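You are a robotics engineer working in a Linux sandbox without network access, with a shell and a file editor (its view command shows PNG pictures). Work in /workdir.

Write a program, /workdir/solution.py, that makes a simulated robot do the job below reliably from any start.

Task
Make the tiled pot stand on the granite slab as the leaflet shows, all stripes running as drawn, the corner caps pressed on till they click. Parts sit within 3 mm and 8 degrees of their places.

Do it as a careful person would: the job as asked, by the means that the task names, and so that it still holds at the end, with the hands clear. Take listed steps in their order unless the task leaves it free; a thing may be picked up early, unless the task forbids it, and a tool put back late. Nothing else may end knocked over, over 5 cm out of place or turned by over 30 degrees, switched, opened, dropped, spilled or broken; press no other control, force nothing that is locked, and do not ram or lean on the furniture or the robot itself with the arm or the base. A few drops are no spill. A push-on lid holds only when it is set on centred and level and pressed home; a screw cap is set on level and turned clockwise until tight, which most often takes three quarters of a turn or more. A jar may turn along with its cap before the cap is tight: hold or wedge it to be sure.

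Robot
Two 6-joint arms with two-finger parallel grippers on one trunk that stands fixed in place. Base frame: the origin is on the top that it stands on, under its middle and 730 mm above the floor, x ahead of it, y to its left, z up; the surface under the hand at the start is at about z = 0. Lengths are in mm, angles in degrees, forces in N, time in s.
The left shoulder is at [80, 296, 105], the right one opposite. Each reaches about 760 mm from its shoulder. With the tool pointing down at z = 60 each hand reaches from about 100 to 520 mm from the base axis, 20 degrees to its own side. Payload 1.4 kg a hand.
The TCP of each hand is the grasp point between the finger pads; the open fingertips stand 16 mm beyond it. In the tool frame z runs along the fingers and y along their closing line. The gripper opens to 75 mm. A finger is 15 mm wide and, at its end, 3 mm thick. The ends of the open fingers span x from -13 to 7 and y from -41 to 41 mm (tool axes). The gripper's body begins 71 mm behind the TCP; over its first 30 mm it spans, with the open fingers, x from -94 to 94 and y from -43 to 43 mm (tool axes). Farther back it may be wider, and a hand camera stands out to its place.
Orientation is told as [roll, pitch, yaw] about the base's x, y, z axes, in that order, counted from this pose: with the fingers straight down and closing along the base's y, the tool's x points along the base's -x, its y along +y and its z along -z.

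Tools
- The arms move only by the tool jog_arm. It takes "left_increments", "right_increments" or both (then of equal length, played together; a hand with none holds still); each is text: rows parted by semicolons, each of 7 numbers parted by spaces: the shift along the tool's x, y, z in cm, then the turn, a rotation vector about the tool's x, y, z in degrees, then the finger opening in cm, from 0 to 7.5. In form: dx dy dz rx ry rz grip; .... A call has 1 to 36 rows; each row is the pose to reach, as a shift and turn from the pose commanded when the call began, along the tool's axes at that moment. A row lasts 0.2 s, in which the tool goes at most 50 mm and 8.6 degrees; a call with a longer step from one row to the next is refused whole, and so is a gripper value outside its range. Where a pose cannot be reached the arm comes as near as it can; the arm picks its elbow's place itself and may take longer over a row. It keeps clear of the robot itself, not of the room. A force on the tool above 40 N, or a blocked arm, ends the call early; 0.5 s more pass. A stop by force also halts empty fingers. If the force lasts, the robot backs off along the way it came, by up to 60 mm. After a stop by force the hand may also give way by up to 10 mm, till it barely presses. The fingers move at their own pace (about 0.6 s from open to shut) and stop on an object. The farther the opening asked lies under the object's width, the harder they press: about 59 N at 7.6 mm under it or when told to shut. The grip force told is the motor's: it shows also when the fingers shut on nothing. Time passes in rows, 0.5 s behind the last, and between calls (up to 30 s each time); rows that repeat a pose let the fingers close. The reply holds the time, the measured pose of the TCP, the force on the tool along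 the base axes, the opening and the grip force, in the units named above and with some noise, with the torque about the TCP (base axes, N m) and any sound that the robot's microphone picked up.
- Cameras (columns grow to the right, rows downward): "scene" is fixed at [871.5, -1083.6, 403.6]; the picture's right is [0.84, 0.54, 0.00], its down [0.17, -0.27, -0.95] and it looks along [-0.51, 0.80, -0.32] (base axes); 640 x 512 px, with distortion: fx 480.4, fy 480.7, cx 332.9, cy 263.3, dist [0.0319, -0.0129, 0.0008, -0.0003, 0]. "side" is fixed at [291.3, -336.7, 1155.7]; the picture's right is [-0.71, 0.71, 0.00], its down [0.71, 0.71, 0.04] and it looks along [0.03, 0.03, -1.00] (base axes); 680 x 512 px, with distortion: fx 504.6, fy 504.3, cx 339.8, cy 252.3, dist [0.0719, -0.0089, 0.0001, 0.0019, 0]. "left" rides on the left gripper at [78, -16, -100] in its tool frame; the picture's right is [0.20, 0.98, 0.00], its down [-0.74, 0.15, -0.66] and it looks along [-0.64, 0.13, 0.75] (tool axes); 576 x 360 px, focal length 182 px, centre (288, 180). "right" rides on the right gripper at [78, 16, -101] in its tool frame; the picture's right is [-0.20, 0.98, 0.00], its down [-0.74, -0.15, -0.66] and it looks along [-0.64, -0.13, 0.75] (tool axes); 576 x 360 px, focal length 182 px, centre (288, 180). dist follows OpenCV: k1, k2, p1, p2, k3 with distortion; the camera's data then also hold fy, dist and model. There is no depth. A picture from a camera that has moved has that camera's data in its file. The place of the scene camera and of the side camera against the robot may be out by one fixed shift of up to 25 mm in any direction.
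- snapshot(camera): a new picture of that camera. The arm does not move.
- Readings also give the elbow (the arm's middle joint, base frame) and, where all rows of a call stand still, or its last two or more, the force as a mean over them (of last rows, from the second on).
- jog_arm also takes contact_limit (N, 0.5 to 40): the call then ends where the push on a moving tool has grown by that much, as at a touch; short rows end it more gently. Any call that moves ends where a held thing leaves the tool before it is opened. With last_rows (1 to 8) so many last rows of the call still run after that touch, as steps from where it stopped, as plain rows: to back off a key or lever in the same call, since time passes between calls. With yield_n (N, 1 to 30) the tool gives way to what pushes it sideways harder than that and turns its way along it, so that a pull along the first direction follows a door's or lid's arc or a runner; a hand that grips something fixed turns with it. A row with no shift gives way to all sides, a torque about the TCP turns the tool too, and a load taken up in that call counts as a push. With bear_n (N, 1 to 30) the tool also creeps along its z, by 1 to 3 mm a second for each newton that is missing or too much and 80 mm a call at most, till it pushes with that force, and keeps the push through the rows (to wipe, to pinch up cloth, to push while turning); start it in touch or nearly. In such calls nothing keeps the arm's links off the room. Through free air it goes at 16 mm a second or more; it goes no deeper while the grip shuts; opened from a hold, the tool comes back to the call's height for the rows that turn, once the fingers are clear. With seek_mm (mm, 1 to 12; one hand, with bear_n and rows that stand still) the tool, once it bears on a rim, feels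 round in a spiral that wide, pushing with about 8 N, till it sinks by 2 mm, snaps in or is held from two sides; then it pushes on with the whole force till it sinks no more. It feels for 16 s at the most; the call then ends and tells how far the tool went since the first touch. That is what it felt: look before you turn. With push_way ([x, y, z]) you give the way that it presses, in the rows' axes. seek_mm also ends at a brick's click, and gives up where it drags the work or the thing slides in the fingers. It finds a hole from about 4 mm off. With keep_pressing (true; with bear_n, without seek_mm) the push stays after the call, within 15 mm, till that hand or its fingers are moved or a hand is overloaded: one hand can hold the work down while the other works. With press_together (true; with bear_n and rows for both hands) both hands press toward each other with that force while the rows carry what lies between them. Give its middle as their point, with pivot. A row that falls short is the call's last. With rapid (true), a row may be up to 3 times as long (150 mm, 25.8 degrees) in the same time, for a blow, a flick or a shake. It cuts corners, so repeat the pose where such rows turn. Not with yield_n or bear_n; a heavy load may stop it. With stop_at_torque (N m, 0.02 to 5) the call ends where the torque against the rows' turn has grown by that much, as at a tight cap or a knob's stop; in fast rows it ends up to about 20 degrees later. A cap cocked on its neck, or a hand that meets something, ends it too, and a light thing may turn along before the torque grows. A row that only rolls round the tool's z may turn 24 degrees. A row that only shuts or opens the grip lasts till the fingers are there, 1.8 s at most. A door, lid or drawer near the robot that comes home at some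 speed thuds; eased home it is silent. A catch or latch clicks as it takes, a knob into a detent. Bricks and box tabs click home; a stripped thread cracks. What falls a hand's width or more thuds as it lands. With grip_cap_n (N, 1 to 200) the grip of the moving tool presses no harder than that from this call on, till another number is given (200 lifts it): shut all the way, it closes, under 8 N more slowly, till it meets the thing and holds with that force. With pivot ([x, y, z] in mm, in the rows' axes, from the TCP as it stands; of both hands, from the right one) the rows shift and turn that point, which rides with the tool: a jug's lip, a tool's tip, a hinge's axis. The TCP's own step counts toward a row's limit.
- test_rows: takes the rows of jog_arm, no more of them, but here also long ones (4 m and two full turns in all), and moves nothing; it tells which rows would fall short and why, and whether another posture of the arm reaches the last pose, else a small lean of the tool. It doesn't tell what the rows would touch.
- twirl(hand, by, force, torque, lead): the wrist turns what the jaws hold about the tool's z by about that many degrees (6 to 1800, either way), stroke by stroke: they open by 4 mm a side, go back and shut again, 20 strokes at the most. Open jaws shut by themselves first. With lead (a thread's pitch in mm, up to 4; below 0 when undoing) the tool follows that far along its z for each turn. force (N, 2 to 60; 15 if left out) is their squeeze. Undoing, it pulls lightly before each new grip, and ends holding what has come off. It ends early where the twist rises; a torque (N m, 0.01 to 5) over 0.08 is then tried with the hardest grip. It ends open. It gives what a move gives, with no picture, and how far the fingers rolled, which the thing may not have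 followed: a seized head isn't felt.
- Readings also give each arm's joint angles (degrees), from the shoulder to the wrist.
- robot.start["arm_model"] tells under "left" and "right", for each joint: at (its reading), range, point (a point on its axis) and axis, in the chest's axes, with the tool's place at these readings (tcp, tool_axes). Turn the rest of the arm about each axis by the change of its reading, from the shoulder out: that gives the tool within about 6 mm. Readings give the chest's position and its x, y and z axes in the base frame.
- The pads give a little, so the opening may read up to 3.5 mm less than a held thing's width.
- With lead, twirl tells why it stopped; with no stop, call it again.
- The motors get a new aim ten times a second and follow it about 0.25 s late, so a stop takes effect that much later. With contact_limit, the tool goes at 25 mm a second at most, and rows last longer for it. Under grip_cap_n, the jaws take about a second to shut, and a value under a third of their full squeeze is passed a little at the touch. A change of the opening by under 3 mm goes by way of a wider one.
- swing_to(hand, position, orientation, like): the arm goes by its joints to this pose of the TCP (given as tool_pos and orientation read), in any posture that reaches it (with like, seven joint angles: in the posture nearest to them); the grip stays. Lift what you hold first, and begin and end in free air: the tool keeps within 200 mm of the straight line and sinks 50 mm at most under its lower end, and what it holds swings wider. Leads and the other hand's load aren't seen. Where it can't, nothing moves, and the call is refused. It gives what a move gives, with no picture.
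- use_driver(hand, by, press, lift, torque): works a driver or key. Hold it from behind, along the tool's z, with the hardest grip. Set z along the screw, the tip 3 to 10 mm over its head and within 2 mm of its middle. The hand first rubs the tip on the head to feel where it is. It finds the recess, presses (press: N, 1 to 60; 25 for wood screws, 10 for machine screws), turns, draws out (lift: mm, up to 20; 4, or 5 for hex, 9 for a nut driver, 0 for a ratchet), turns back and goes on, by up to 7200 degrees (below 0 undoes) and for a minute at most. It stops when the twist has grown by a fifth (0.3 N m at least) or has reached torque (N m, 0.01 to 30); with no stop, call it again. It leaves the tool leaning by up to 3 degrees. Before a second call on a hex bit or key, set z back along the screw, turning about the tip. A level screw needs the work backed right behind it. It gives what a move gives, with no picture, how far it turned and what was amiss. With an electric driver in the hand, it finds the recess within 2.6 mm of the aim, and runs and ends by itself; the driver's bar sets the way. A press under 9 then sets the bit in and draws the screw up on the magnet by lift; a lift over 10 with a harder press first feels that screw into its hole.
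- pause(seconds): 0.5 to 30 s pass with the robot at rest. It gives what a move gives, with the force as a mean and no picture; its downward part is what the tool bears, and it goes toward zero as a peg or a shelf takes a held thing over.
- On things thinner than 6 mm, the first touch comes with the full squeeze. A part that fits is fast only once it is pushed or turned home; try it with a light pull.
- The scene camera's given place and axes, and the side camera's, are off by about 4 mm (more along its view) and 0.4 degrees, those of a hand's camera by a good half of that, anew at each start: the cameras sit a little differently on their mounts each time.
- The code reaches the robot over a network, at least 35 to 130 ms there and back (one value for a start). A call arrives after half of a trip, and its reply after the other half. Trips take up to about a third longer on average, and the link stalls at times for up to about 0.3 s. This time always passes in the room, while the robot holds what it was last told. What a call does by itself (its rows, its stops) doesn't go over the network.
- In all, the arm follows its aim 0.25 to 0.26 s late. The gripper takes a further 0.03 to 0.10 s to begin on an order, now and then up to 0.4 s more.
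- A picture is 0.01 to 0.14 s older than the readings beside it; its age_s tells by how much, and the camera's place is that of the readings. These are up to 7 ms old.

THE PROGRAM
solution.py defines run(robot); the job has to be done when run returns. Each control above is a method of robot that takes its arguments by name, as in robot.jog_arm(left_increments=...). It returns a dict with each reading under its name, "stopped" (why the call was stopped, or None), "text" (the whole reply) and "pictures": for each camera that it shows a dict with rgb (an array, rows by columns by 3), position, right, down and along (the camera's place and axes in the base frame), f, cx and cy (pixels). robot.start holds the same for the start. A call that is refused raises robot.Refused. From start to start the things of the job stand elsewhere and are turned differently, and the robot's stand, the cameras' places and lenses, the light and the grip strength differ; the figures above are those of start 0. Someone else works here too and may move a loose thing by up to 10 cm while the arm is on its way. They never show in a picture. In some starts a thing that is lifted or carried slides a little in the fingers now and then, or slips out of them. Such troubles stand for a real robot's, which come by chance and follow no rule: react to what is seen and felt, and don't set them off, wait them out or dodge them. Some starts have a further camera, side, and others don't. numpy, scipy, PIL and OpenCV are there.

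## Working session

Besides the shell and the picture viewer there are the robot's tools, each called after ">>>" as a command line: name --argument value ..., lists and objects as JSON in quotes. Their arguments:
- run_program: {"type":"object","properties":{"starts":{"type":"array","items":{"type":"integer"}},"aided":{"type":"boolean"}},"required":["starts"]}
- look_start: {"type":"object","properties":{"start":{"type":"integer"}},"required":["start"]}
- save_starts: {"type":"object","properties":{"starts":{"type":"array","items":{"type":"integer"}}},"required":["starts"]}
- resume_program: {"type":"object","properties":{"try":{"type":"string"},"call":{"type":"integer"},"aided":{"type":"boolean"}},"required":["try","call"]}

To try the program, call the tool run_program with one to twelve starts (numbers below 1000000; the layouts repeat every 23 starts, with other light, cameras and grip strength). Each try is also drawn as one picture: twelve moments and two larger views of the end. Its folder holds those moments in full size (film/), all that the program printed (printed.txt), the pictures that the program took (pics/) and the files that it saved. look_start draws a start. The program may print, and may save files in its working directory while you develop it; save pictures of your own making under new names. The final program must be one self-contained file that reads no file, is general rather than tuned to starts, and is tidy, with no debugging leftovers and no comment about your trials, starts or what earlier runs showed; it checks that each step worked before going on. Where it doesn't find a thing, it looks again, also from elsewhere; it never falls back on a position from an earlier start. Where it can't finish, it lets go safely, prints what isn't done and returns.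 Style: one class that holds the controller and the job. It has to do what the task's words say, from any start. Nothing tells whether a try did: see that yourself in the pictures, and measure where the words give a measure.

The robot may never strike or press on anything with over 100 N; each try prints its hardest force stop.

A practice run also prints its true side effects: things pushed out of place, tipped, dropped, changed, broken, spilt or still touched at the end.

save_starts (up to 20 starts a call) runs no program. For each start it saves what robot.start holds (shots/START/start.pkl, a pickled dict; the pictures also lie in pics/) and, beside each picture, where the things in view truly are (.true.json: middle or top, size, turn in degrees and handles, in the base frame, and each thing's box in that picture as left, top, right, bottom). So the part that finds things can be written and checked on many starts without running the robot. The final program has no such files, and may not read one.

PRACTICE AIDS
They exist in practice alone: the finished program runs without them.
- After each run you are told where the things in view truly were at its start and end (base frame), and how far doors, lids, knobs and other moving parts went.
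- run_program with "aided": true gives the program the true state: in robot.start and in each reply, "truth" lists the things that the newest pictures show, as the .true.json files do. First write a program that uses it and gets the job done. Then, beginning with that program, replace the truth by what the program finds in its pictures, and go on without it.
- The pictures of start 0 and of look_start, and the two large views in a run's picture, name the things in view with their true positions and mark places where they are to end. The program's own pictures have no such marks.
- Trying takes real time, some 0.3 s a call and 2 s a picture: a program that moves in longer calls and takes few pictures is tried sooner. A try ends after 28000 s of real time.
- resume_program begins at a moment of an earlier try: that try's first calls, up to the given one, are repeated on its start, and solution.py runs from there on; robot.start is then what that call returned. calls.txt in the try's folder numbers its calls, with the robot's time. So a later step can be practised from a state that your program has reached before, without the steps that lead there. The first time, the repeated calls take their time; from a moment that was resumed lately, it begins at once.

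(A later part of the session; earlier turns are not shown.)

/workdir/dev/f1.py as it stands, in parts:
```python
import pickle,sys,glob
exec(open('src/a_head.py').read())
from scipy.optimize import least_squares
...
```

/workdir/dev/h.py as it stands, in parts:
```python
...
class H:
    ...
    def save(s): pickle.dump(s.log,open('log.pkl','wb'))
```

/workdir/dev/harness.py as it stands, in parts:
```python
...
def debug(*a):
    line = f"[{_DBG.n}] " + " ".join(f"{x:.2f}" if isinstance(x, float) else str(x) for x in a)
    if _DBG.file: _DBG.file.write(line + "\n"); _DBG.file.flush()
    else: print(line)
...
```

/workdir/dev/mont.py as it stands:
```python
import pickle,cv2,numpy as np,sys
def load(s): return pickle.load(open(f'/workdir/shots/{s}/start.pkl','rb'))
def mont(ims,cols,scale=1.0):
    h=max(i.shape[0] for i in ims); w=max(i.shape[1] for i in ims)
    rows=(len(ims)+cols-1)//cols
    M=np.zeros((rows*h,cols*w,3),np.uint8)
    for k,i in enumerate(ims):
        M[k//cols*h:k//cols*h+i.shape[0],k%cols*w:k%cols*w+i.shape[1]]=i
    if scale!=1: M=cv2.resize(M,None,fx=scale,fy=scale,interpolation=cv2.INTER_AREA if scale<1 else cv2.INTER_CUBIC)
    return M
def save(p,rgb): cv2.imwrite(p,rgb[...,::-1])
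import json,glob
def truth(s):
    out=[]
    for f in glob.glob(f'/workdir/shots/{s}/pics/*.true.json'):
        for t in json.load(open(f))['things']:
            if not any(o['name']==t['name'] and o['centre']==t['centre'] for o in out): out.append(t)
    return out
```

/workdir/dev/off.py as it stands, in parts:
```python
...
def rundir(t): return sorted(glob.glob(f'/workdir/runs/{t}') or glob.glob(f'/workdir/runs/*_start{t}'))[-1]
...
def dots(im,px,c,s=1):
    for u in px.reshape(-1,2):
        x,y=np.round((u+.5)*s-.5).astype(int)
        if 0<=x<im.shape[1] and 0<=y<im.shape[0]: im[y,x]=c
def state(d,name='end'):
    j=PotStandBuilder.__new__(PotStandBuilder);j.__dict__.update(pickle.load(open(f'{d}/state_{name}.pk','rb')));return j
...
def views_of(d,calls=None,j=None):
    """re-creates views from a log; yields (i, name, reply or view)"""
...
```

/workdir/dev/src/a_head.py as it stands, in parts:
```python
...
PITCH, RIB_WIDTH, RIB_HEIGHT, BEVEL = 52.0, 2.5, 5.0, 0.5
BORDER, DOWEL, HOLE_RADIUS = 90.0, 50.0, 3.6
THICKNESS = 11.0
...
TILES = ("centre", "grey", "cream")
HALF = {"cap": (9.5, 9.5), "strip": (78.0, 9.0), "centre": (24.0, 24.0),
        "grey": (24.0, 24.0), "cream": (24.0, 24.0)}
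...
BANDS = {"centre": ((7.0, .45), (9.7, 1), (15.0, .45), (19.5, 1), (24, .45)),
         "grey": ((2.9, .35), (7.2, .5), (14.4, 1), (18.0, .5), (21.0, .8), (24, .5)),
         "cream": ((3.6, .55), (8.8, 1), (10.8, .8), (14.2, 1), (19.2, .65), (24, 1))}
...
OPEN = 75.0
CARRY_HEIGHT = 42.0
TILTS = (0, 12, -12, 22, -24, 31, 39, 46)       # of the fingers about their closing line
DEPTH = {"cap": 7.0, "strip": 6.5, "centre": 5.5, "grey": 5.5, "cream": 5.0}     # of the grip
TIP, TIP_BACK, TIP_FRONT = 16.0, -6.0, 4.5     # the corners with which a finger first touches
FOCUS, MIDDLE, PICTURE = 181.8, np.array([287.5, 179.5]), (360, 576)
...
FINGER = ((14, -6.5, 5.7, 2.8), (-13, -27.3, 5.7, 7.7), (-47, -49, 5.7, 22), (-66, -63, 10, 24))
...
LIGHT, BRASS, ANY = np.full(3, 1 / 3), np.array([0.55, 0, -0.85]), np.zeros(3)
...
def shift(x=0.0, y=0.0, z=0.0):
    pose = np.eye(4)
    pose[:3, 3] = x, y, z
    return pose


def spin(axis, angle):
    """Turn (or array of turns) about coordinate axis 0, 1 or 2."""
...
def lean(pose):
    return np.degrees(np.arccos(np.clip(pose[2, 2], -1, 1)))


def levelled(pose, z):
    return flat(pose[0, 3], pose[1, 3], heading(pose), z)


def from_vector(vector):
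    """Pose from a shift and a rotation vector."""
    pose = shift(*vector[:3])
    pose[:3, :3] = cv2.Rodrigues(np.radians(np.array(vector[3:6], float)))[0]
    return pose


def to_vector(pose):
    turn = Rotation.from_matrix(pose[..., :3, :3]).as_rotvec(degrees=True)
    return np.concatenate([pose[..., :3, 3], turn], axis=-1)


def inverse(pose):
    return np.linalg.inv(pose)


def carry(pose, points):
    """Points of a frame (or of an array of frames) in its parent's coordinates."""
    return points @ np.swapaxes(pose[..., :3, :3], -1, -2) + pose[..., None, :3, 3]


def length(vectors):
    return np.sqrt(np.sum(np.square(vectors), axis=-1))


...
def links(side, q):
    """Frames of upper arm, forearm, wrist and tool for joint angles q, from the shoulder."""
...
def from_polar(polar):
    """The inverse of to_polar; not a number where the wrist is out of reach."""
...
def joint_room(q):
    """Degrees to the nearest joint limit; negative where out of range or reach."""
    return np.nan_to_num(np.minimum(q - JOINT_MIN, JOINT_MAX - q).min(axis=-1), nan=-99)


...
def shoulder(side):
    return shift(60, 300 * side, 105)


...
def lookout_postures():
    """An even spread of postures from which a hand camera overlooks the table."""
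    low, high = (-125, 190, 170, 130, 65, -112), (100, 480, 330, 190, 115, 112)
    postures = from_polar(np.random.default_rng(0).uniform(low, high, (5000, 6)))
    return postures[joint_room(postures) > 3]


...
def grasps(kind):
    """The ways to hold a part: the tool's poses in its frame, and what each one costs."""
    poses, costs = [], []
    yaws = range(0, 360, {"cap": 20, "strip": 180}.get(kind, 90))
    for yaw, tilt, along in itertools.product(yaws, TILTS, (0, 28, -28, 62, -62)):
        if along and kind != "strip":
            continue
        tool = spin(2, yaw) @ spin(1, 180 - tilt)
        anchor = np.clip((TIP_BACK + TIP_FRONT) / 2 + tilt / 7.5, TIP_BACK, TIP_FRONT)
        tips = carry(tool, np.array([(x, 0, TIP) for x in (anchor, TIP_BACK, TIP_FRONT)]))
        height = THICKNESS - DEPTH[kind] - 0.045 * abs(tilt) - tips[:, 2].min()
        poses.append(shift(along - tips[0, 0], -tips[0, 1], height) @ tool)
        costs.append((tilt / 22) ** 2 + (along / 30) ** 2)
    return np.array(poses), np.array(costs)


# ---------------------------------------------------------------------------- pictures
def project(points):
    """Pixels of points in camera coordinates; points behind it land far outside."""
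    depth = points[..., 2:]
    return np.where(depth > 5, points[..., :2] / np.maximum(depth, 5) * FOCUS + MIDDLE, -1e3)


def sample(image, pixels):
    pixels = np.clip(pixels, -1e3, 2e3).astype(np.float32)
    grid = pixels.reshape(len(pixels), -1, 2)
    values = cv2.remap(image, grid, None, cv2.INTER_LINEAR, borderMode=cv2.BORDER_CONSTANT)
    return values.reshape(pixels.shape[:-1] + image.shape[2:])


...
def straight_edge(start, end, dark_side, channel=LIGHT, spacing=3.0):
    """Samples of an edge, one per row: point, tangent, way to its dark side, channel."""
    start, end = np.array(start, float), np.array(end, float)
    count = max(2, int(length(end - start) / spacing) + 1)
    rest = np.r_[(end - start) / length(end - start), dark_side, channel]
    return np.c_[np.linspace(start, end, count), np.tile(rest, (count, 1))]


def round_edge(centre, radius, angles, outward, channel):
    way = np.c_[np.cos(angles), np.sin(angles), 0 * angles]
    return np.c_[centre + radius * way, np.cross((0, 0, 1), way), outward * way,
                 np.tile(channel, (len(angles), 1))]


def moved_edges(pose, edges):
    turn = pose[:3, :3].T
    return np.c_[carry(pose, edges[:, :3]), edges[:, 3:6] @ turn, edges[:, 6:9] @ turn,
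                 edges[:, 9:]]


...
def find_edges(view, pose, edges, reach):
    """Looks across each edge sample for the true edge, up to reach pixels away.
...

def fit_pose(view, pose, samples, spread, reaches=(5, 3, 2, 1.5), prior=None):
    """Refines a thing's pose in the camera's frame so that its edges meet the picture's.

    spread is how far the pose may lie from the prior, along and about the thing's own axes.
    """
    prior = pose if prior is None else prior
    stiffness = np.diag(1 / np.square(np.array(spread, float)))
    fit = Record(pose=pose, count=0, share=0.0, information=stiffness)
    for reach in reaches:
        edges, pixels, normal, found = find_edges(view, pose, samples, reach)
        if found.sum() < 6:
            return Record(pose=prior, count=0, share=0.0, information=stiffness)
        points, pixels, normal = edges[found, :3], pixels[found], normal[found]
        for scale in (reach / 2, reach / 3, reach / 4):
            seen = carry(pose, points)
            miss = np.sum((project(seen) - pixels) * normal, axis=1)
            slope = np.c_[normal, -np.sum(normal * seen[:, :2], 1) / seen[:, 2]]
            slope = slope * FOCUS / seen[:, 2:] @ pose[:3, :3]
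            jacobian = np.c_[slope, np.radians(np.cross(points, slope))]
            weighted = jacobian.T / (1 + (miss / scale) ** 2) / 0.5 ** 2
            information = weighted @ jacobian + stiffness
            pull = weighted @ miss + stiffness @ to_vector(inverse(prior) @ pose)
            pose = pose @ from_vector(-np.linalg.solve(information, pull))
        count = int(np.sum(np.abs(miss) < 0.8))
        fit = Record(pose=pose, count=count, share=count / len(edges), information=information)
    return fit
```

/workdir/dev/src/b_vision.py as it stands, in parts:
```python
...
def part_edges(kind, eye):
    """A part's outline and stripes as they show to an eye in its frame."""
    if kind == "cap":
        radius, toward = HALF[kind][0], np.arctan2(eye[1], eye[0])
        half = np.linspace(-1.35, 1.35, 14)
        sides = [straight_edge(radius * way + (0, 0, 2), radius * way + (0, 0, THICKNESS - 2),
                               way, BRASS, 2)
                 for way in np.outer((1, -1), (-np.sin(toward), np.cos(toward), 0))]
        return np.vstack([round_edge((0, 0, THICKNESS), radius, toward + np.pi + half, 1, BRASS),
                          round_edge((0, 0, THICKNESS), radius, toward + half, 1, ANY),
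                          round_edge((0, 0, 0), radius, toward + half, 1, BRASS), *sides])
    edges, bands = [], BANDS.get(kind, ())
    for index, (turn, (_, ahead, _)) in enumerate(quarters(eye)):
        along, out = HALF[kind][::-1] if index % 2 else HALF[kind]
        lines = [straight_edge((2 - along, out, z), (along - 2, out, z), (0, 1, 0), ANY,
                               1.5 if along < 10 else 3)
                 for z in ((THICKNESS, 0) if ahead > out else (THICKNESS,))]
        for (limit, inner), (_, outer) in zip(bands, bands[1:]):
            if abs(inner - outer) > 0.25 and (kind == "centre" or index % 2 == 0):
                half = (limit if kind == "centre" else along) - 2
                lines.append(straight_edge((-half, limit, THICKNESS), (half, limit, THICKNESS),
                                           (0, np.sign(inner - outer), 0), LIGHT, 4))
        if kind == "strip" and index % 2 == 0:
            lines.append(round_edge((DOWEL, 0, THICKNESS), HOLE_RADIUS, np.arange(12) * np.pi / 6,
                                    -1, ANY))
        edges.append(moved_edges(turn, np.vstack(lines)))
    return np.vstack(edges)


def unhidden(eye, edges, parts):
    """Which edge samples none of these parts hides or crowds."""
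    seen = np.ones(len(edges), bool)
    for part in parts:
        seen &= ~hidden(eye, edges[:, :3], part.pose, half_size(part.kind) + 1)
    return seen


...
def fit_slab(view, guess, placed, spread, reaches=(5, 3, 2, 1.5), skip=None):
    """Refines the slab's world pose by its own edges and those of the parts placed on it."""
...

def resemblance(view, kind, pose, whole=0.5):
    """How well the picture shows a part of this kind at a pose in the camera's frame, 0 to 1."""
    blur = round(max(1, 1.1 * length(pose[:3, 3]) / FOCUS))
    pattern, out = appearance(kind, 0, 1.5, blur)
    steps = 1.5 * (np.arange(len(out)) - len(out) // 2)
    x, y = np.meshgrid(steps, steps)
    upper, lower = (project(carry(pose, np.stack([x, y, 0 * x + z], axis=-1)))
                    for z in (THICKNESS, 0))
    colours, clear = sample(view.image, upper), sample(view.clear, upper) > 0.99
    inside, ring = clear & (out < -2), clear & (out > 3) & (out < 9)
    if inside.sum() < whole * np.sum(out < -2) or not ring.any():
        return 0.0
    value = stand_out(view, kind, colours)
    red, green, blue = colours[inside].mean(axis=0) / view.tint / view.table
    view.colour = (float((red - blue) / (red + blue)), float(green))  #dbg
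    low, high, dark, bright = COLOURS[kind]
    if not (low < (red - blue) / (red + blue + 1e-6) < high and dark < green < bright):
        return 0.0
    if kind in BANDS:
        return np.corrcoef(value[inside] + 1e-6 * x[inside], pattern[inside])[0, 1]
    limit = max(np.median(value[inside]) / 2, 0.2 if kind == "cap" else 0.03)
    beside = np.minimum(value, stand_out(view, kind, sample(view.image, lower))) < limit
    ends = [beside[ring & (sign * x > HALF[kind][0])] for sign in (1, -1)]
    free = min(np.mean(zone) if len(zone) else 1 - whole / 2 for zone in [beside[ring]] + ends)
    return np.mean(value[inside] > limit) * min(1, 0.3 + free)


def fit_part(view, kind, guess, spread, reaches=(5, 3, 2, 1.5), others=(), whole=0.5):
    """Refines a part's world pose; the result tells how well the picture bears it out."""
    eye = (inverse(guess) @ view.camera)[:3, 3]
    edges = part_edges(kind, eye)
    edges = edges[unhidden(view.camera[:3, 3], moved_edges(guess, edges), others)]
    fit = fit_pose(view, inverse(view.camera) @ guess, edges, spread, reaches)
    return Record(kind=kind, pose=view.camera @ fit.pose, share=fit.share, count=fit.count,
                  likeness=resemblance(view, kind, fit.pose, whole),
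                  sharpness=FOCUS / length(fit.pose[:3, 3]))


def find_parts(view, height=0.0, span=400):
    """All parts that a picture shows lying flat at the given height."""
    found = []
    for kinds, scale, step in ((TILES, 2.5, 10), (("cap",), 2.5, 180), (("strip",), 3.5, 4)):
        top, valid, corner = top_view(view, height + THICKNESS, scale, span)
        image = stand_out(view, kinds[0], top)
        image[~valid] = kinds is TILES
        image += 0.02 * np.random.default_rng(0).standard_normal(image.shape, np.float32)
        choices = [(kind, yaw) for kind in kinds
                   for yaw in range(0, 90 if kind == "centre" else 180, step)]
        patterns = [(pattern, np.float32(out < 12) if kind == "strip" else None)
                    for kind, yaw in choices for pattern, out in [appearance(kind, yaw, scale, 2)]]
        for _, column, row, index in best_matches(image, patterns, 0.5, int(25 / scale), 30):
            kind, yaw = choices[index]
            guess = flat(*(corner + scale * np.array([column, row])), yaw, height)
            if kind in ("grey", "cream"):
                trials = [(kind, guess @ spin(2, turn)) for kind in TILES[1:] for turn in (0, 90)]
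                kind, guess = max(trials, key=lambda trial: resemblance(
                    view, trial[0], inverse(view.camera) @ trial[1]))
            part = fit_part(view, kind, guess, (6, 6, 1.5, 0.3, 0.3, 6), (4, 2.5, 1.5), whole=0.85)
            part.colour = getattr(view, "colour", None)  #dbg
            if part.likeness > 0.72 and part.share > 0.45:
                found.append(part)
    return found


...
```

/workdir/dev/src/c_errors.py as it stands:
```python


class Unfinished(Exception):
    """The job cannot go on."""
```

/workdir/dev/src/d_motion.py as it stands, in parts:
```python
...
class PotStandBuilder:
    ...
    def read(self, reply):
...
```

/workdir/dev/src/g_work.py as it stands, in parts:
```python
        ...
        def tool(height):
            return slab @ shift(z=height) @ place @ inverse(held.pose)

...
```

View /workdir/dev/a.png

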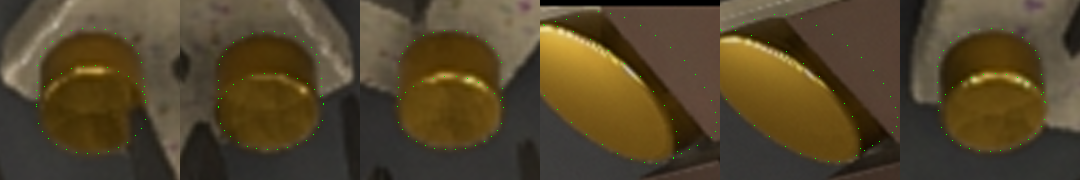

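```bash
cd /workdir/dev; rm src/c_errors.py; python3 - <<'E'
def sub(p,*pairs):
    s=open(p).read()
    for a,b in pairs:
        assert s.count(a)==1,(p,a,s.count(a))
        s=s.replace(a,b)
    open(p,'w').write(s)
sub('src/a_head.py',
('HALF = {"cap": (9.5, 9.5)','HALF = {"cap": (9.0, 9.0)'),
('CARRY_HEIGHT = 42.0','CARRY_HEIGHT = 48.0'),
('DEPTH = {"cap": 7.0, "strip": 6.5, "centre": 5.5, "grey": 5.5, "cream": 5.0}','DEPTH = {"cap": 7.0, "strip": 6.5, "centre": 5.8, "grey": 5.8, "cream": 5.3}'),
('''    postures = from_polar(np.random.default_rng(0).uniform(low, high, (5000, 6)))
    return postures[joint_room(postures) > 3]''','''    postures = from_polar(np.random.default_rng(0).uniform(low, high, (5500, 6)))
    tips = shoulder(1) @ links(1, postures)[3] @ shift(z=TIP)
    return postures[(joint_room(postures) > 3) & (tips[:, 2, 3] > 85)]'''),
('''    return np.array(poses), np.array(costs)
''','''    return np.array(poses), np.array(costs)


@lru_cache(None)
def pokes():
    """The ways to set the shut fingertips on the middle of a part, and what each one costs."""
    ways = list(itertools.product(range(0, 360, 15), (0, 20, -20, 35, -35, 46, -46, 53, -53, 59, -59)))
    poses = [shift(z=THICKNESS + FINGER[0][3] * abs(np.sin(np.radians(tilt))))
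             @ spin(2, yaw) @ spin(0, tilt) @ spin(1, 180) @ shift(z=-TIP) for yaw, tilt in ways]
    return np.array(poses), np.array([(tilt / 15) ** 2 for _, tilt in ways])
'''))
sub('src/b_vision.py',
('round_edge((0, 0, THICKNESS), radius, toward + half, 1, ANY)','round_edge((0, 0, THICKNESS), radius + BEVEL, toward + half, 1, ANY)'),
('''def resemblance(view, kind, pose, whole=0.5):
    """How well the picture shows a part of this kind at a pose in the camera's frame, 0 to 1."""''',
'''def resemblance(view, kind, pose, strict=False):
    """How well the picture shows a part of this kind at a pose in the camera's frame, 0 to 1.

    A strict judgement wants nearly all of the part in view, and in its usual colour.
    """
    whole = 0.85 if strict else 0.4'''),
('''    if not (low < (red - blue) / (red + blue + 1e-6) < high and dark < green < bright):
        return 0.0
    if kind in BANDS:
        return np.corrcoef(value[inside] + 1e-6 * x[inside], pattern[inside])[0, 1]
''','''    if strict and not (low < (red - blue) / (red + blue + 1e-6) < high and dark < green < bright):
        return 0.0
    if kind in BANDS:
        shading = np.linalg.qr(np.c_[x[inside], y[inside], np.ones(inside.sum())])[0]
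        seen, drawn = (one[inside] - shading @ (one[inside] @ shading) for one in (value, pattern))
        return seen @ drawn / (length(seen) * length(drawn) + 1e-9)
'''),
('''def fit_part(view, kind, guess, spread, reaches=(5, 3, 2, 1.5), others=(), whole=0.5):
    """Refines a part's world pose; the result tells how well the picture bears it out."""
    eye = (inverse(guess) @ view.camera)[:3, 3]
    edges = part_edges(kind, eye)
    edges = edges[unhidden(view.camera[:3, 3], moved_edges(guess, edges), others)]
    fit = fit_pose(view, inverse(view.camera) @ guess, edges, spread, reaches)
    return Record(kind=kind, pose=view.camera @ fit.pose, share=fit.share, count=fit.count,
                  likeness=resemblance(view, kind, fit.pose, whole),
''','''def find_holes(view, pose):
    """How far along a strip its holes show from where they should, and how plainly."""
    along, slides = np.arange(-90.0, 91), np.arange(-32, 33)
    lines = np.stack(np.broadcast_arrays(along[:, None], (0, 6, -6), THICKNESS), axis=-1)
    pixels = project(carry(pose, lines))
    middle, *sides = np.moveaxis(sample(view.image, pixels), 1, 0)
    contrast = np.min([length(middle - side) / (length(side) + 5) for side in sides], axis=0)
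    contrast *= (sample(view.clear, pixels) > 0.99).all(axis=1)
    holes = np.maximum(HOLE_RADIUS - np.abs(np.abs(along - slides[:, None]) - DOWEL), 0)
    scores = holes @ np.minimum(contrast, 0.7) / holes[0].sum()
    return slides[scores.argmax()], scores.max()


def fit_part(view, kind, guess, spread, reaches=(5, 3, 2, 1.5), others=(), strict=False):
    """Refines a part's world pose; the result tells how well the picture bears it out."""
    eye = (inverse(guess) @ view.camera)[:3, 3]
    edges = part_edges(kind, eye)
    edges = edges[unhidden(view.camera[:3, 3], moved_edges(guess, edges), others)]
    start = inverse(view.camera) @ guess
    fit = fit_pose(view, start, edges, spread, reaches)
    likeness = 1.0
    if kind == "strip":
        slide, plain = find_holes(view, fit.pose)
        view.plain = plain  #dbg
        if plain < 0.06:
            likeness = 0.0
        elif abs(slide) > 1:
            start = start @ shift(x=slide + (inverse(start) @ fit.pose)[0, 3])
            fit = fit_pose(view, start, edges, spread, reaches)
    return Record(kind=kind, pose=view.camera @ fit.pose, share=fit.share, count=fit.count,
                  likeness=likeness * resemblance(view, kind, fit.pose, strict),
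'''),
('(4, 2.5, 1.5), whole=0.85)','(4, 2.5, 1.5), strict=True)\n            part.plain = getattr(view, "plain", None)  #dbg'))
E
cat t9.py
cat > t22.py <<'E'
from off import *
import off;off.debug=lambda *a:0
d=rundir('008_start2');j=state(d,'recal');txt=open(d+'/debug.txt').read()
calls=[int(x) for x in re.findall(r'\[(\d+)\] held',txt) if 280<int(x)<412]
H=None
for j,i,v in views_of(d,calls,j):
    if i in (283,321,364,400):
        t={283:0,321:0,364:12,400:0}[i];G,c=grasps('strip');H=inverse(G[[k for k in range(len(G)) if abs(G[k][0,3])<12 and abs(180-lean(G[k])-t)<1][0]])@shift(z=1.5);print()
    f=fit_part(v,'strip',v.tool@H,(4,1,3,.8,1.5,.8),(6,4,2.5,1.5));H=inverse(v.tool)@f.pose
    s=fit_slab(v,j.slab,[],(10,10,5,1,1,3),(10,6,4,3,2,1.5));rel=inverse(v.camera@s.pose)@f.pose
    print(i,to_vector(spin(1,180)@H@spin(2,180*(H[0,0]>0))),round(f.share,2),round(f.likeness,2),round(v.plain,2),'on slab',rel[:3,3]-(0,0,16),round(lean(rel),1),round(s.share,2),v.arm.force[2])
E
python3 t22.py
```

```text
from off import *
R=[];t0=time.time();nv=0
for s in (0,11,13):
    j=state(rundir(f'007_start{s}'));T=world_truth(s,j)
    for v in j.views:
        thaw(j,v);P=find_parts(v);nv+=1;hit=set()
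        for p in P:
            if not j.in_sight(v,p.pose[None,:3,3]+(0,0,11))[0] or box_distance(p.pose[None,:3,3],j.slab,np.full(3,102.))[0]<=0: continue
            d=[length(p.pose[:2,3]-t[:2,3]) for k,t in T];i=np.argmin(d);k,t=T[i]
            ok=d[i]<12 and k==p.kind and (k=='cap' or abs(wrap(heading(t)-heading(p.pose),90 if k=='centre' else 180))<8)
            if ok: hit.add(i)
            R.append((s,v.call,p.kind,int(ok),d[i],p.likeness,p.share,p.sharpness,*p.colour,*p.pose[:2,3],k))
        for i,(k,t) in enumerate(T):
            pts=carry(t,outline(k)+(0,0,11))
            if i not in hit and j.in_sight(v,pts).all(): R.append((s,v.call,k,-1,0,0,0,sharpness(v.arm,v.q[None],pts).mean(),0,0,*t[:2,3],k))
        v.image=None
pickle.dump(R,open('det.pkl','wb'));print((time.time()-t0)/nv)
for k in STEPS:
    A=np.array([r[3:10] for r in R if r[2]==k])
    print(k,'good',(A[:,0]==1).sum(),'bad',(A[:,0]==0).sum(),'missed sharp',np.sort(A[A[:,0]==-1,4])[::-1][:12])
    print('  good 2/50/98',*np.percentile(A[A[:,0]==1,1:],[2,50,98],axis=0))
    if (A[:,0]==0).any(): print('  bad',*np.percentile(A[A[:,0]==0,1:],[2,50,98],axis=0))

283 [ -1.5   -1.   -18.25  -2.81  -0.68   0.41] 0.64 0.99 0.29 on slab [-159.61  -88.79   15.48] 5.4 0.94 -1.8
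285 [ -3.44   0.2  -13.08  -4.75   1.03  -0.08] 0.88 0.99 0.24 on slab [-85.47   1.64  25.44] 6.5 0.83 -0.4
287 [ -3.55   0.2  -12.55  -5.38   1.57  -0.11] 0.91 1.0 0.21 on slab [-89.01   0.25  16.8 ] 3.6 0.84 -0.1
289 [ -3.53   0.15 -12.72  -5.49   1.54  -0.12] 0.91 1.0 0.21 on slab [-88.28   1.86  15.27] 1.9 0.82 0.1
291 [ -4.75   0.16 -12.53  -5.59   1.02  -0.02] 0.88 1.0 0.26 on slab [-88.29   2.22  13.  ] 1.3 0.84 12.7
293 [ -3.45   0.09 -12.88  -5.57   0.94  -0.06] 0.92 1.0 0.22 on slab [-88.26   2.87  13.44] 0.5 0.84 0.9
295 [ -3.4    0.23 -12.53  -5.53   0.68   0.02] 0.9 0.98 0.25 on slab [-90.34   1.75  11.62] 0.5 0.88 2.9
297 [ -3.28   0.46 -11.64  -5.43   0.05   0.19] 0.84 0.96 0.31 on slab [-89.97   0.66   9.6 ] 0.9 0.89 9.7
299 [ -3.55  -0.07 -13.2   -5.66   1.4   -0.16] 0.92 0.97 0.22 on slab [-90.72   2.02  11.85] 1.4 0.89 3.7
301 [ -3.57   0.1  -12.97  -5.81   0.67   0.02] 0.81 0.99 0.31 on slab [-90.06  -1.66  11.58] 0.4 0.88 5.2
303 [ -3.28   0.4  -11.68  -5.89   0.01   0.19] 0.8 0.96 0.3 on slab [-89.98   1.     9.5 ] 0.8 0.88 11.1
305 [ -3.18   0.46 -11.27  -5.93  -0.67   0.23] 0.79 1.0 0.24 on slab [-90.04   2.06  12.9 ] 0.9 0.88 1.1
307 [ -5.23   0.5  -10.6   -5.8   -1.12   0.17] 0.76 1.0 0.21 on slab [-89.63  -1.1   13.35] 0.3 0.85 0.3
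309 [-4.96  0.87 -5.39 -6.   -1.22  0.17] 0.78 1.0 0.29 on slab [-90.14  -1.34  15.99] 1.3 0.88 12.9

321 [ -0.59  -0.36 -18.35   0.95   2.1   -0.19] 0.93 0.99 0.27 on slab [  39.18 -192.64   16.74] 1.5 0.96 -0.7
323 [ -0.64   0.3  -15.76   0.49   1.1    0.1 ] 0.93 0.99 0.26 on slab [  7.1  -90.46  24.15] 1.9 0.89 -0.2
325 [ -0.13   0.89 -11.96  -2.55   0.38   0.3 ] 0.81 0.67 0.18 on slab [ -0.15 -87.27  15.32] 2.4 0.92 0.3
327 [ -0.35   0.59 -11.79  -4.62   1.44   0.05] 0.87 0.73 0.26 on slab [  1.49 -88.62   9.01] 0.8 0.9 0.9
329 [ -0.62   0.6  -11.35  -5.34   0.86   0.19] 0.93 0.8 0.26 on slab [  2.89 -88.65  12.09] 1.2 0.93 15.4
331 [ -0.62   0.6  -11.32  -5.5    0.8    0.21] 0.92 0.75 0.26 on slab [  2.78 -88.64  12.31] 1.1 0.93 1.8
333 [ -3.53   0.44 -11.76  -5.61   1.95   0.02] 0.74 0.94 0.26 on slab [ -1.82 -88.43  11.47] 0.6 0.92 0.5
335 [ -3.36   0.68 -10.17  -5.47   2.6   -0.01] 0.86 0.89 0.31 on slab [ -2.1  -88.52  10.17] 1.4 0.92 2.3
337 [ -2.66   0.46 -11.75  -5.5    1.72   0.01] 0.82 0.81 0.23 on slab [ -2.35 -88.8   11.83] 1.3 0.92 0.3
339 [ -3.47   0.36 -11.9   -5.61   2.07  -0.09] 0.79 0.89 0.21 on slab [ -3.29 -88.46  12.28] 1.7 0.91 -0.6
341 [ -3.16   0.56 -11.34  -5.55   2.84  -0.07] 0.85 0.86 0.24 on slab [ -2.79 -88.41   8.81] 2.1 0.93 11.6
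343 [ -2.72   0.49 -11.49  -5.46   1.89  -0.15] 0.81 0.81 0.32 on slab [ -2.89 -88.57  12.32] 1.4 0.89 0.6
345 [ -2.11   0.36 -12.22  -5.48   0.88  -0.13] 0.85 0.8 0.27 on slab [ -2.05 -88.56  11.6 ] 0.7 0.9 0.1
347 [-2.04  0.4  -9.56 -5.49 -0.41 -0.24] 0.89 0.77 0.29 on slab [ -1.59 -88.83  10.45] 1.3 0.94 12.3

364 [ -2.3   -0.07 -19.85  -0.19  11.23   0.44] 0.72 1.0 0.34 on slab [ 139.34 -328.9    14.84] 0.5 0.68 -0.7
366 [ -2.86   0.08 -17.49  -3.87  12.15   0.42] 0.91 0.68 0.31 on slab [-2.83 89.83 33.96] 3.6 0.73 0.0
368 [ -2.78   0.18 -16.34  -5.69  11.97   0.7 ] 0.92 0.64 0.3 on slab [-0.73 90.03 14.26] 1.8 0.76 0.4
370 [ -3.12   0.01 -16.43  -6.24  12.46   0.56] 0.79 0.57 0.32 on slab [-1.3  89.83  6.07] 0.2 0.78 8.3
372 [ -5.22   0.26 -13.81  -6.21  12.96   0.53] 0.88 0.48 0.3 on slab [-3.81 90.39 15.87] 0.4 0.77 0.3
374 [ -5.42   0.12 -14.96  -6.34  13.3    0.48] 0.87 0.5 0.31 on slab [-2.67 89.26 11.9 ] 1.0 0.77 -0.5
376 [ -3.59   0.37 -13.15  -6.34   9.44   0.76] 0.74 0.45 0.33 on slab [-1.7  89.72  9.34] 2.9 0.79 10.1
378 [ -4.73   0.25 -13.63  -6.28  11.91   0.54] 0.88 0.44 0.32 on slab [-3.07 89.73 13.56] 0.5 0.77 1.0
380 [ -5.17   0.36 -12.57  -6.24  12.87   0.5 ] 0.79 0.46 0.3 on slab [-3.71 90.73 15.39] 1.5 0.8 2.9
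382 [ -5.54   0.45 -11.21  -6.23  13.69   0.34] 0.78 0.46 0.32 on slab [-3.9  89.64 10.64] 1.8 0.8 10.4
384 [ -4.74   0.34 -12.69  -6.19  12.     0.49] 0.86 0.44 0.3 on slab [-3.85 90.38 15.6 ] 0.9 0.79 2.2
386 [ -5.31   0.13 -14.24  -6.2   13.08   0.34] 0.87 0.48 0.31 on slab [-2.3  89.44 11.89] 0.9 0.78 3.0
388 [ -5.2    0.53 -10.99  -6.18  13.08   0.42] 0.75 0.45 0.33 on slab [-3.42 89.69 10.92] 1.1 0.8 8.9

400 [-26.68  -1.32 -23.75  -4.01  -8.04  -0.38] 0.91 0.98 0.12 on slab [-184.5  -366.74   15.9 ] 8.6 0.0 -1.7
402 [-26.93   0.76 -18.05  -4.03  -5.5   -1.45] 0.89 0.92 0.21 on slab [93.17 -1.14 38.99] 2.7 0.71 0.8
404 [-26.74   1.13 -18.25  -1.77  -5.64  -0.73] 0.59 0.91 0.25 on slab [90.09 -0.72 16.36] 2.7 0.66 3.4
406 [-26.69   0.27 -19.94  -3.75  -6.49  -0.77] 0.95 0.91 0.22 on slab [89.02 -0.68 13.22] 1.8 0.68 2.7
408 [-29.06   2.97  -8.79  -2.82   0.38  -2.36] 0.67 0.48 0.16 on slab [91.65  1.33 17.63] 7.0 0.66 10.4
410 [-32.11   4.17   0.77  -2.48   6.56  -3.27] 0.8 0.91 0.16 on slab [92.24  4.83 28.56] 6.5 0.7 4.3
```

```bash
cd /workdir/dev; cat > sub.py <<'E'
def sub(p,*pairs):
    p='/workdir/dev/src/'+p;s=open(p).read()
    for a,b in pairs:
        assert s.count(a)==1,(p,a,s.count(a))
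        s=s.replace(a,b)
    open(p,'w').write(s)
def cut(p,start,end,new):
    p='/workdir/dev/src/'+p;s=open(p).read();assert s.count(start)==1,(start,s.count(start))
    i=s.index(start);k=len(s) if end is None else s.index(end,i+1);open(p,'w').write(s[:i]+new+s[k:])
E
python3 - <<'E'
from sub import *
cut('a_head.py','def fit_pose(',None,'''def fit_pose(view, pose, samples, spread, reaches=(5, 3, 2, 1.5)):
    """Refines a thing's pose in the camera's frame so that its edges meet the picture's.

    spread is how far the pose may change, along and about the thing's own axes.  Blur moves
    all edges alike toward their dark side; that swell is found along with the pose.
    """
    stiffness = np.diag(1 / np.square(np.r_[spread, 0.2]))
    prior, swell = pose, 0.0
    for reach in reaches:
        edges, pixels, normal, found = find_edges(view, pose, samples, reach)
        if found.sum() < 6:
            return Record(pose=prior, count=0, share=0.0, information=stiffness[:6, :6])
        points, pixels, normal = edges[found, :3], pixels[found], normal[found]
        for scale in (reach / 2, reach / 3, reach / 4):
            seen = carry(pose, points)
            miss = np.sum((project(seen) - pixels) * normal, axis=1) + swell
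            slope = np.c_[normal, -np.sum(normal * seen[:, :2], 1) / seen[:, 2]]
            slope = slope * FOCUS / seen[:, 2:] @ pose[:3, :3]
            jacobian = np.c_[slope, np.radians(np.cross(points, slope)), np.ones(len(miss))]
            weighted = jacobian.T / (1 + (miss / scale) ** 2) / 0.5 ** 2
            information = weighted @ jacobian + stiffness
            pull = weighted @ miss + stiffness @ np.r_[to_vector(inverse(prior) @ pose), swell]
            change = -np.linalg.solve(information, pull)
            pose, swell = pose @ from_vector(change), swell + change[6]
    count = int(np.sum(np.abs(miss) < 0.8))
    view.swell = swell  #dbg
    return Record(pose=pose, count=count, share=count / len(edges), information=information[:6, :6])
''')
sub('b_vision.py',
('''        lines = [straight_edge((2 - along, out, z), (along - 2, out, z), (0, 1, 0), ANY,
                               1.5 if along < 10 else 3)
                 for z in ((THICKNESS, 0) if ahead > out else (THICKNESS,))]
''','''        side = (ahead - out) * THICKNESS * FOCUS / length(eye) ** 2       # its breadth in pixels
        lines = [straight_edge((2 - along, out, z), (along - 2, out, z), (0, 1, 0), ANY,
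                               1.5 if along < 10 else 3)
                 for z in ((THICKNESS,) if side < 0 else (0,) if side < 2.5 else (THICKNESS, 0))]
'''))
cut('b_vision.py','def fit_part(','def find_parts(','''def fit_part(view, kind, guess, spread, reaches=(5, 3, 2, 1.5), others=(), strict=False,
             pivot=np.eye(4)):
    """Refines a part's world pose; the result tells how well the picture bears it out.

    spread counts along and about the axes of the pivot, a pose in the part's frame.
    """
    edges = part_edges(kind, (inverse(guess) @ view.camera)[:3, 3])
    edges = edges[unhidden(view.camera[:3, 3], moved_edges(guess, edges), others)]
    edges, start = moved_edges(inverse(pivot), edges), inverse(view.camera) @ guess
    fit = fit_pose(view, start @ pivot, edges, spread, reaches)
    pose, likeness = fit.pose @ inverse(pivot), 1.0
    if kind == "strip":
        slide, plain = find_holes(view, pose)
        view.plain = plain  #dbg
        if plain < 0.06:
            likeness = 0.0
        elif abs(slide) > 1:
            start = start @ shift(x=slide + (inverse(start) @ pose)[0, 3])
            fit = fit_pose(view, start @ pivot, edges, spread, reaches)
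            pose = fit.pose @ inverse(pivot)
    return Record(kind=kind, pose=view.camera @ pose, share=fit.share, count=fit.count,
                  likeness=likeness * resemblance(view, kind, pose, strict),
                  sharpness=FOCUS / length(pose[:3, 3]))


''')
E
cat > t22.py <<'E'
from off import *
import off;off.debug=lambda *a:0
d=rundir('008_start2');j=state(d,'recal');txt=open(d+'/debug.txt').read()
calls=[int(x) for x in re.findall(r'\[(\d+)\] held',txt) if 280<int(x)<400]+[279,280,317,318,360,361]
H=None;print(re.findall(r'\[(\d+)\] part strip',txt))
for j,i,v in views_of(d,calls+[int(x) for x in re.findall(r'\[(\d+)\] part strip',txt) if int(x)<390],j):
    if f'[{i}] part strip' in txt:
        P=min([p for p in find_parts(v,span=150) if p.kind=='strip'],key=lambda p:length((p.pose-v.tool)[:2,3]),default=None)
        if P is None: print(i,'none');continue
        f=fit_part(v,'strip',levelled(P.pose,0),(2,2,2,.3,.3,2));H=inverse(v.tool)@f.pose
        print(i,'pick z',f.pose[2,3].round(2),to_vector(spin(1,180)@H@spin(2,180*(H[0,0]>0))),round(v.swell,2),round(f.share,2));A=H.copy();A[1,3]=0;continue
    f=fit_part(v,'strip',v.tool@A,(2.5,1,.8,.4,1.5,.8),(6,4,2.5,1.5),pivot=inverse(A)@shift(z=13));H=inverse(v.tool)@f.pose;sw=v.swell
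    s=fit_slab(v,j.slab,[],(10,10,5,1,1,3),(10,6,4,3,2,1.5));rel=inverse(v.camera@s.pose)@f.pose
    print(i,to_vector(spin(1,180)@H@spin(2,180*(H[0,0]>0))),round(f.share,2),round(sw,2),'on slab',rel[:3,3]-(0,0,16),round(lean(rel),1),round(s.share,2),v.arm.force[2])
E
python3 t22.py
```

```text
['264', '266', '268', '271', '273', '275', '277', '279', '314', '316', '318', '355', '357', '359', '361', '393', '395', '397']
264 pick z -0.42 [-13.3   -1.41 -54.28   0.3   -2.07  -0.33] -0.32 0.96
266 pick z -0.62 [-29.79   0.11 -21.91   0.69  -0.08   0.48] -0.43 0.87
268 pick z -0.58 [-28.93   2.62 -20.02   1.53   1.26  -0.22] -0.49 0.89
271 pick z -0.65 [-12.05   1.11 -44.98   0.26  -0.26  -0.24] -0.32 0.95
273 pick z -4.32 [ -1.48  -0.03 -20.75   1.15  -0.55   0.44] -0.35 0.79
275 pick z -5.96 [  5.22  -1.02 -22.97   2.     0.23  -0.19] -0.22 0.76
277 pick z -6.1 [  5.35  -1.82 -23.39   2.36   0.35  -0.13] -0.36 0.79
279 pick z -3.8 [  1.96   0.51 -21.13   2.69   0.1    0.04] -0.49 0.77
283 [ -1.14  -1.22 -21.35   2.46  -2.99   1.06] 0.77 -0.13 on slab [-159.4   -88.3    12.38] 3.2 0.94 -1.8
285 [ -3.85  -0.52 -19.75   2.57   2.54  -0.51] 0.91 -0.02 on slab [-84.54   1.28  18.8 ] 2.5 0.83 -0.4
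287 [ -3.9   -0.6  -20.08   2.59   2.79  -0.53] 0.88 0.05 on slab [-88.44   0.13   9.24] 4.5 0.84 -0.1
289 [ -3.86  -0.55 -19.84   2.58   2.49  -0.51] 0.89 -0.01 on slab [-88.07   1.87   8.09] 6.4 0.82 0.1
291 [ -2.79  -0.55 -20.19   2.71   0.79  -0.1 ] 0.79 0.05 on slab [-88.27   4.5    5.38] 7.8 0.84 12.7
293 [ -3.88  -0.66 -20.23   2.54   2.74  -0.57] 0.87 -0.0 on slab [-88.22   2.64   6.03] 8.1 0.84 0.9
295 [ -2.75  -0.48 -20.1    2.73   0.75  -0.02] 0.81 0.1 on slab [-90.42   2.57   4.01] 8.5 0.87 2.9
297 [ -3.86  -0.55 -19.74   2.58   2.35  -0.51] 0.82 0.05 on slab [-89.72   0.22   1.43] 8.0 0.89 9.7
299 [ -3.92  -0.74 -20.2    2.51   2.79  -0.62] 0.9 -0.06 on slab [-90.71   1.66   4.79] 8.3 0.89 3.7
301 [ -2.1   -0.48 -20.03   2.74  -0.08   0.11] 0.73 0.21 on slab [-90.21  -0.03   4.5 ] 8.7 0.88 5.2
303 [ -3.87  -0.48 -19.79   2.57   2.15  -0.39] 0.82 0.06 on slab [-89.83   0.48   1.34] 7.9 0.88 11.1
305 [ -2.32  -0.4  -19.79   2.79  -0.2    0.15] 0.75 0.19 on slab [-90.     2.94   4.34] 8.2 0.88 1.1
307 [ -0.11  -0.5  -20.4    2.66  -0.78   0.25] 0.76 0.28 on slab [-89.57   3.84   3.4 ] 8.2 0.85 0.3
309 [ -3.88  -0.42 -19.55   2.56   1.92  -0.37] 0.85 0.05 on slab [-90.05  -0.72   1.75] 8.3 0.88 12.9
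314 pick z -0.6 [ 15.1   -6.24 -49.31  -0.19  -0.04  -1.78] -0.12 0.98
316 pick z -1.06 [  5.44  -1.33 -24.12  -0.09   1.27   0.24] -0.2 0.93
318 pick z -0.54 [ -0.54  -1.52 -19.05   1.11   1.57  -0.26] -0.28 0.71
321 [ -0.69  -0.4  -18.41   1.09   2.53  -0.38] 0.98 -0.09 on slab [  39.06 -192.66   16.81] 1.5 0.96 -0.7
323 [ -0.63  -0.16 -18.32   1.2    2.91  -0.38] 0.92 0.16 on slab [  7.17 -90.84  21.57] 3.2 0.89 -0.2
325 [ -0.09  -0.22 -18.51   1.23   1.93  -0.12] 0.94 0.17 on slab [  0.04 -87.86   8.61] 6.0 0.92 0.3
327 [ -0.05  -0.22 -18.45   1.25   1.74  -0.07] 0.96 0.16 on slab [  2.02 -88.9    2.32] 6.4 0.9 0.9
329 [ -0.67  -0.26 -18.32   1.15   2.44  -0.24] 0.98 0.07 on slab [  3.05 -88.82   5.09] 7.2 0.93 15.4
331 [ -0.68  -0.18 -18.01   1.17   2.1   -0.15] 0.98 0.04 on slab [  2.92 -88.76   5.56] 7.3 0.93 1.8
333 [ -0.13  -0.21 -18.5    1.25   1.56   0.01] 0.96 0.12 on slab [  1.75 -88.43   4.78] 7.2 0.93 0.5
335 [ -0.11  -0.27 -18.56   1.27   1.88   0.02] 0.91 0.31 on slab [  1.32 -88.63   1.82] 7.3 0.91 2.3
337 [ -0.25  -0.22 -18.36   1.23   1.59  -0.07] 0.94 0.1 on slab [  0.11 -88.81   5.23] 7.5 0.92 0.3
339 [ -0.27  -0.16 -18.02   1.2    1.3   -0.02] 0.95 0.09 on slab [ -0.05 -88.39   6.14] 7.3 0.91 -0.6
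341 [ -0.28  -0.24 -19.04   1.2    2.18  -0.12] 0.96 0.24 on slab [  0.17 -88.41   1.11] 7.3 0.93 11.6
343 [ -0.36  -0.22 -18.53   1.24   1.2   -0.16] 0.99 0.13 on slab [ -0.46 -88.52   5.29] 7.4 0.89 0.6
345 [ -0.35  -0.2  -18.28   1.22   0.72  -0.17] 0.98 0.03 on slab [ -0.24 -88.52   5.54] 7.4 0.9 0.1
347 [ -0.29  -0.25 -19.07   1.16   2.07  -0.13] 0.94 0.23 on slab [  0.25 -88.45   0.94] 7.6 0.93 12.3
355 none
357 none
359 none
361 pick z -0.6 [ -2.68  -2.58 -22.38   0.91  11.     0.54] -0.22 0.73
364 [ -2.97  -0.45 -21.34   0.81  12.69  -0.13] 1.0 0.02 on slab [ 139.55 -329.58   13.12] 1.6 0.69 -0.7
366 [ -3.    -0.48 -21.42   0.86  12.59  -0.19] 1.0 -0.05 on slab [-2.17 89.35 30.09] 1.8 0.73 0.0
368 [ -2.98  -0.42 -21.37   0.87  12.52  -0.14] 0.98 -0.03 on slab [ 0.14 89.82  9.32] 4.8 0.76 0.4
370 [ -2.85  -0.42 -21.14   0.85  12.15  -0.15] 0.8 0.01 on slab [-0.05 89.94  1.54] 7.0 0.8 8.3
372 [ -3.02  -0.65 -21.39   1.02  12.98  -0.25] 0.89 0.31 on slab [ 0.05 90.36  8.94] 7.6 0.77 0.3
374 [ -2.97  -0.5  -21.38   0.94  12.62  -0.23] 0.98 0.11 on slab [ 1.11 89.35  6.11] 7.6 0.77 -0.5
376 [ -2.81  -0.4  -21.06   0.84  12.05  -0.15] 0.86 0.01 on slab [ 0.73 89.91  1.76] 7.6 0.8 10.1
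378 [ -2.85  -0.65 -21.17   0.99  12.34  -0.33] 0.94 0.22 on slab [ 0.34 89.7   6.48] 7.7 0.76 1.0
380 [ -3.21  -0.69 -21.44   1.12  13.71  -0.32] 0.82 0.4 on slab [ 0.02 90.71  6.99] 8.1 0.77 2.9
382 [ -2.92  -0.45 -21.22   0.88  12.4   -0.31] 0.86 -0.01 on slab [ 0.73 89.9   1.37] 7.7 0.8 10.4
384 [ -2.97  -0.76 -21.27   1.09  12.89  -0.41] 0.91 0.39 on slab [-0.39 90.28  7.44] 8.0 0.79 2.2
386 [ -2.9   -0.64 -21.25   1.04  12.55  -0.41] 0.94 0.21 on slab [ 1.57 89.42  5.46] 7.4 0.78 3.0
388 [ -2.93  -0.46 -21.2    0.85  12.37  -0.34] 0.85 -0.01 on slab [ 0.94 89.86  1.36] 7.5 0.8 8.9
```

```bash
cd /workdir/dev; cat > t23.py <<'E'
from off import *
import off;off.debug=lambda *a:0
d=rundir('008_start2');j=state(d,'recal');ims=[]
for j,i,v in views_of(d,(271,275,318,355,359),j):
    P=min([p for p in find_parts(v,span=150) if p.kind=='strip'],key=lambda p:length((p.pose-v.tool)[:2,3]),default=None)
    s=2.6;im=cv2.resize(np.uint8(255*(v.image/255)**.7),None,fx=s,fy=s,interpolation=cv2.INTER_CUBIC)
    if P is not None:
        f=fit_part(v,'strip',levelled(P.pose,0),(2,2,2,.3,.3,2));pose=inverse(v.camera)@f.pose;print(i,P.pose[:3,3],f.pose[:3,3],find_holes(v,pose),v.swell)
        dots(im,project(carry(pose,part_edges('strip',inverse(pose)[:3,3])[:,:3])),(0,255,0),s)
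    ims.append(im[:int(290*s),int(235*s):int(335*s)])
save('a.png',mont(ims,5))
E
python3 t23.py
```

```text
271 [ 158.27 -149.09   -0.62] [ 158.27 -149.07   -0.65] (np.int64(0), np.float64(0.6880046847191724)) -0.3206821418541209
275 [ 156.74 -142.81   -4.11] [ 156.13 -139.89   -5.96] (np.int64(-4), np.float64(0.49235236722355086)) -0.2244955372348293
318 [ 354.79 -255.99    0.13] [ 354.89 -256.52   -0.54] (np.int64(0), np.float64(0.6843963540864713)) -0.2756842681634955
```

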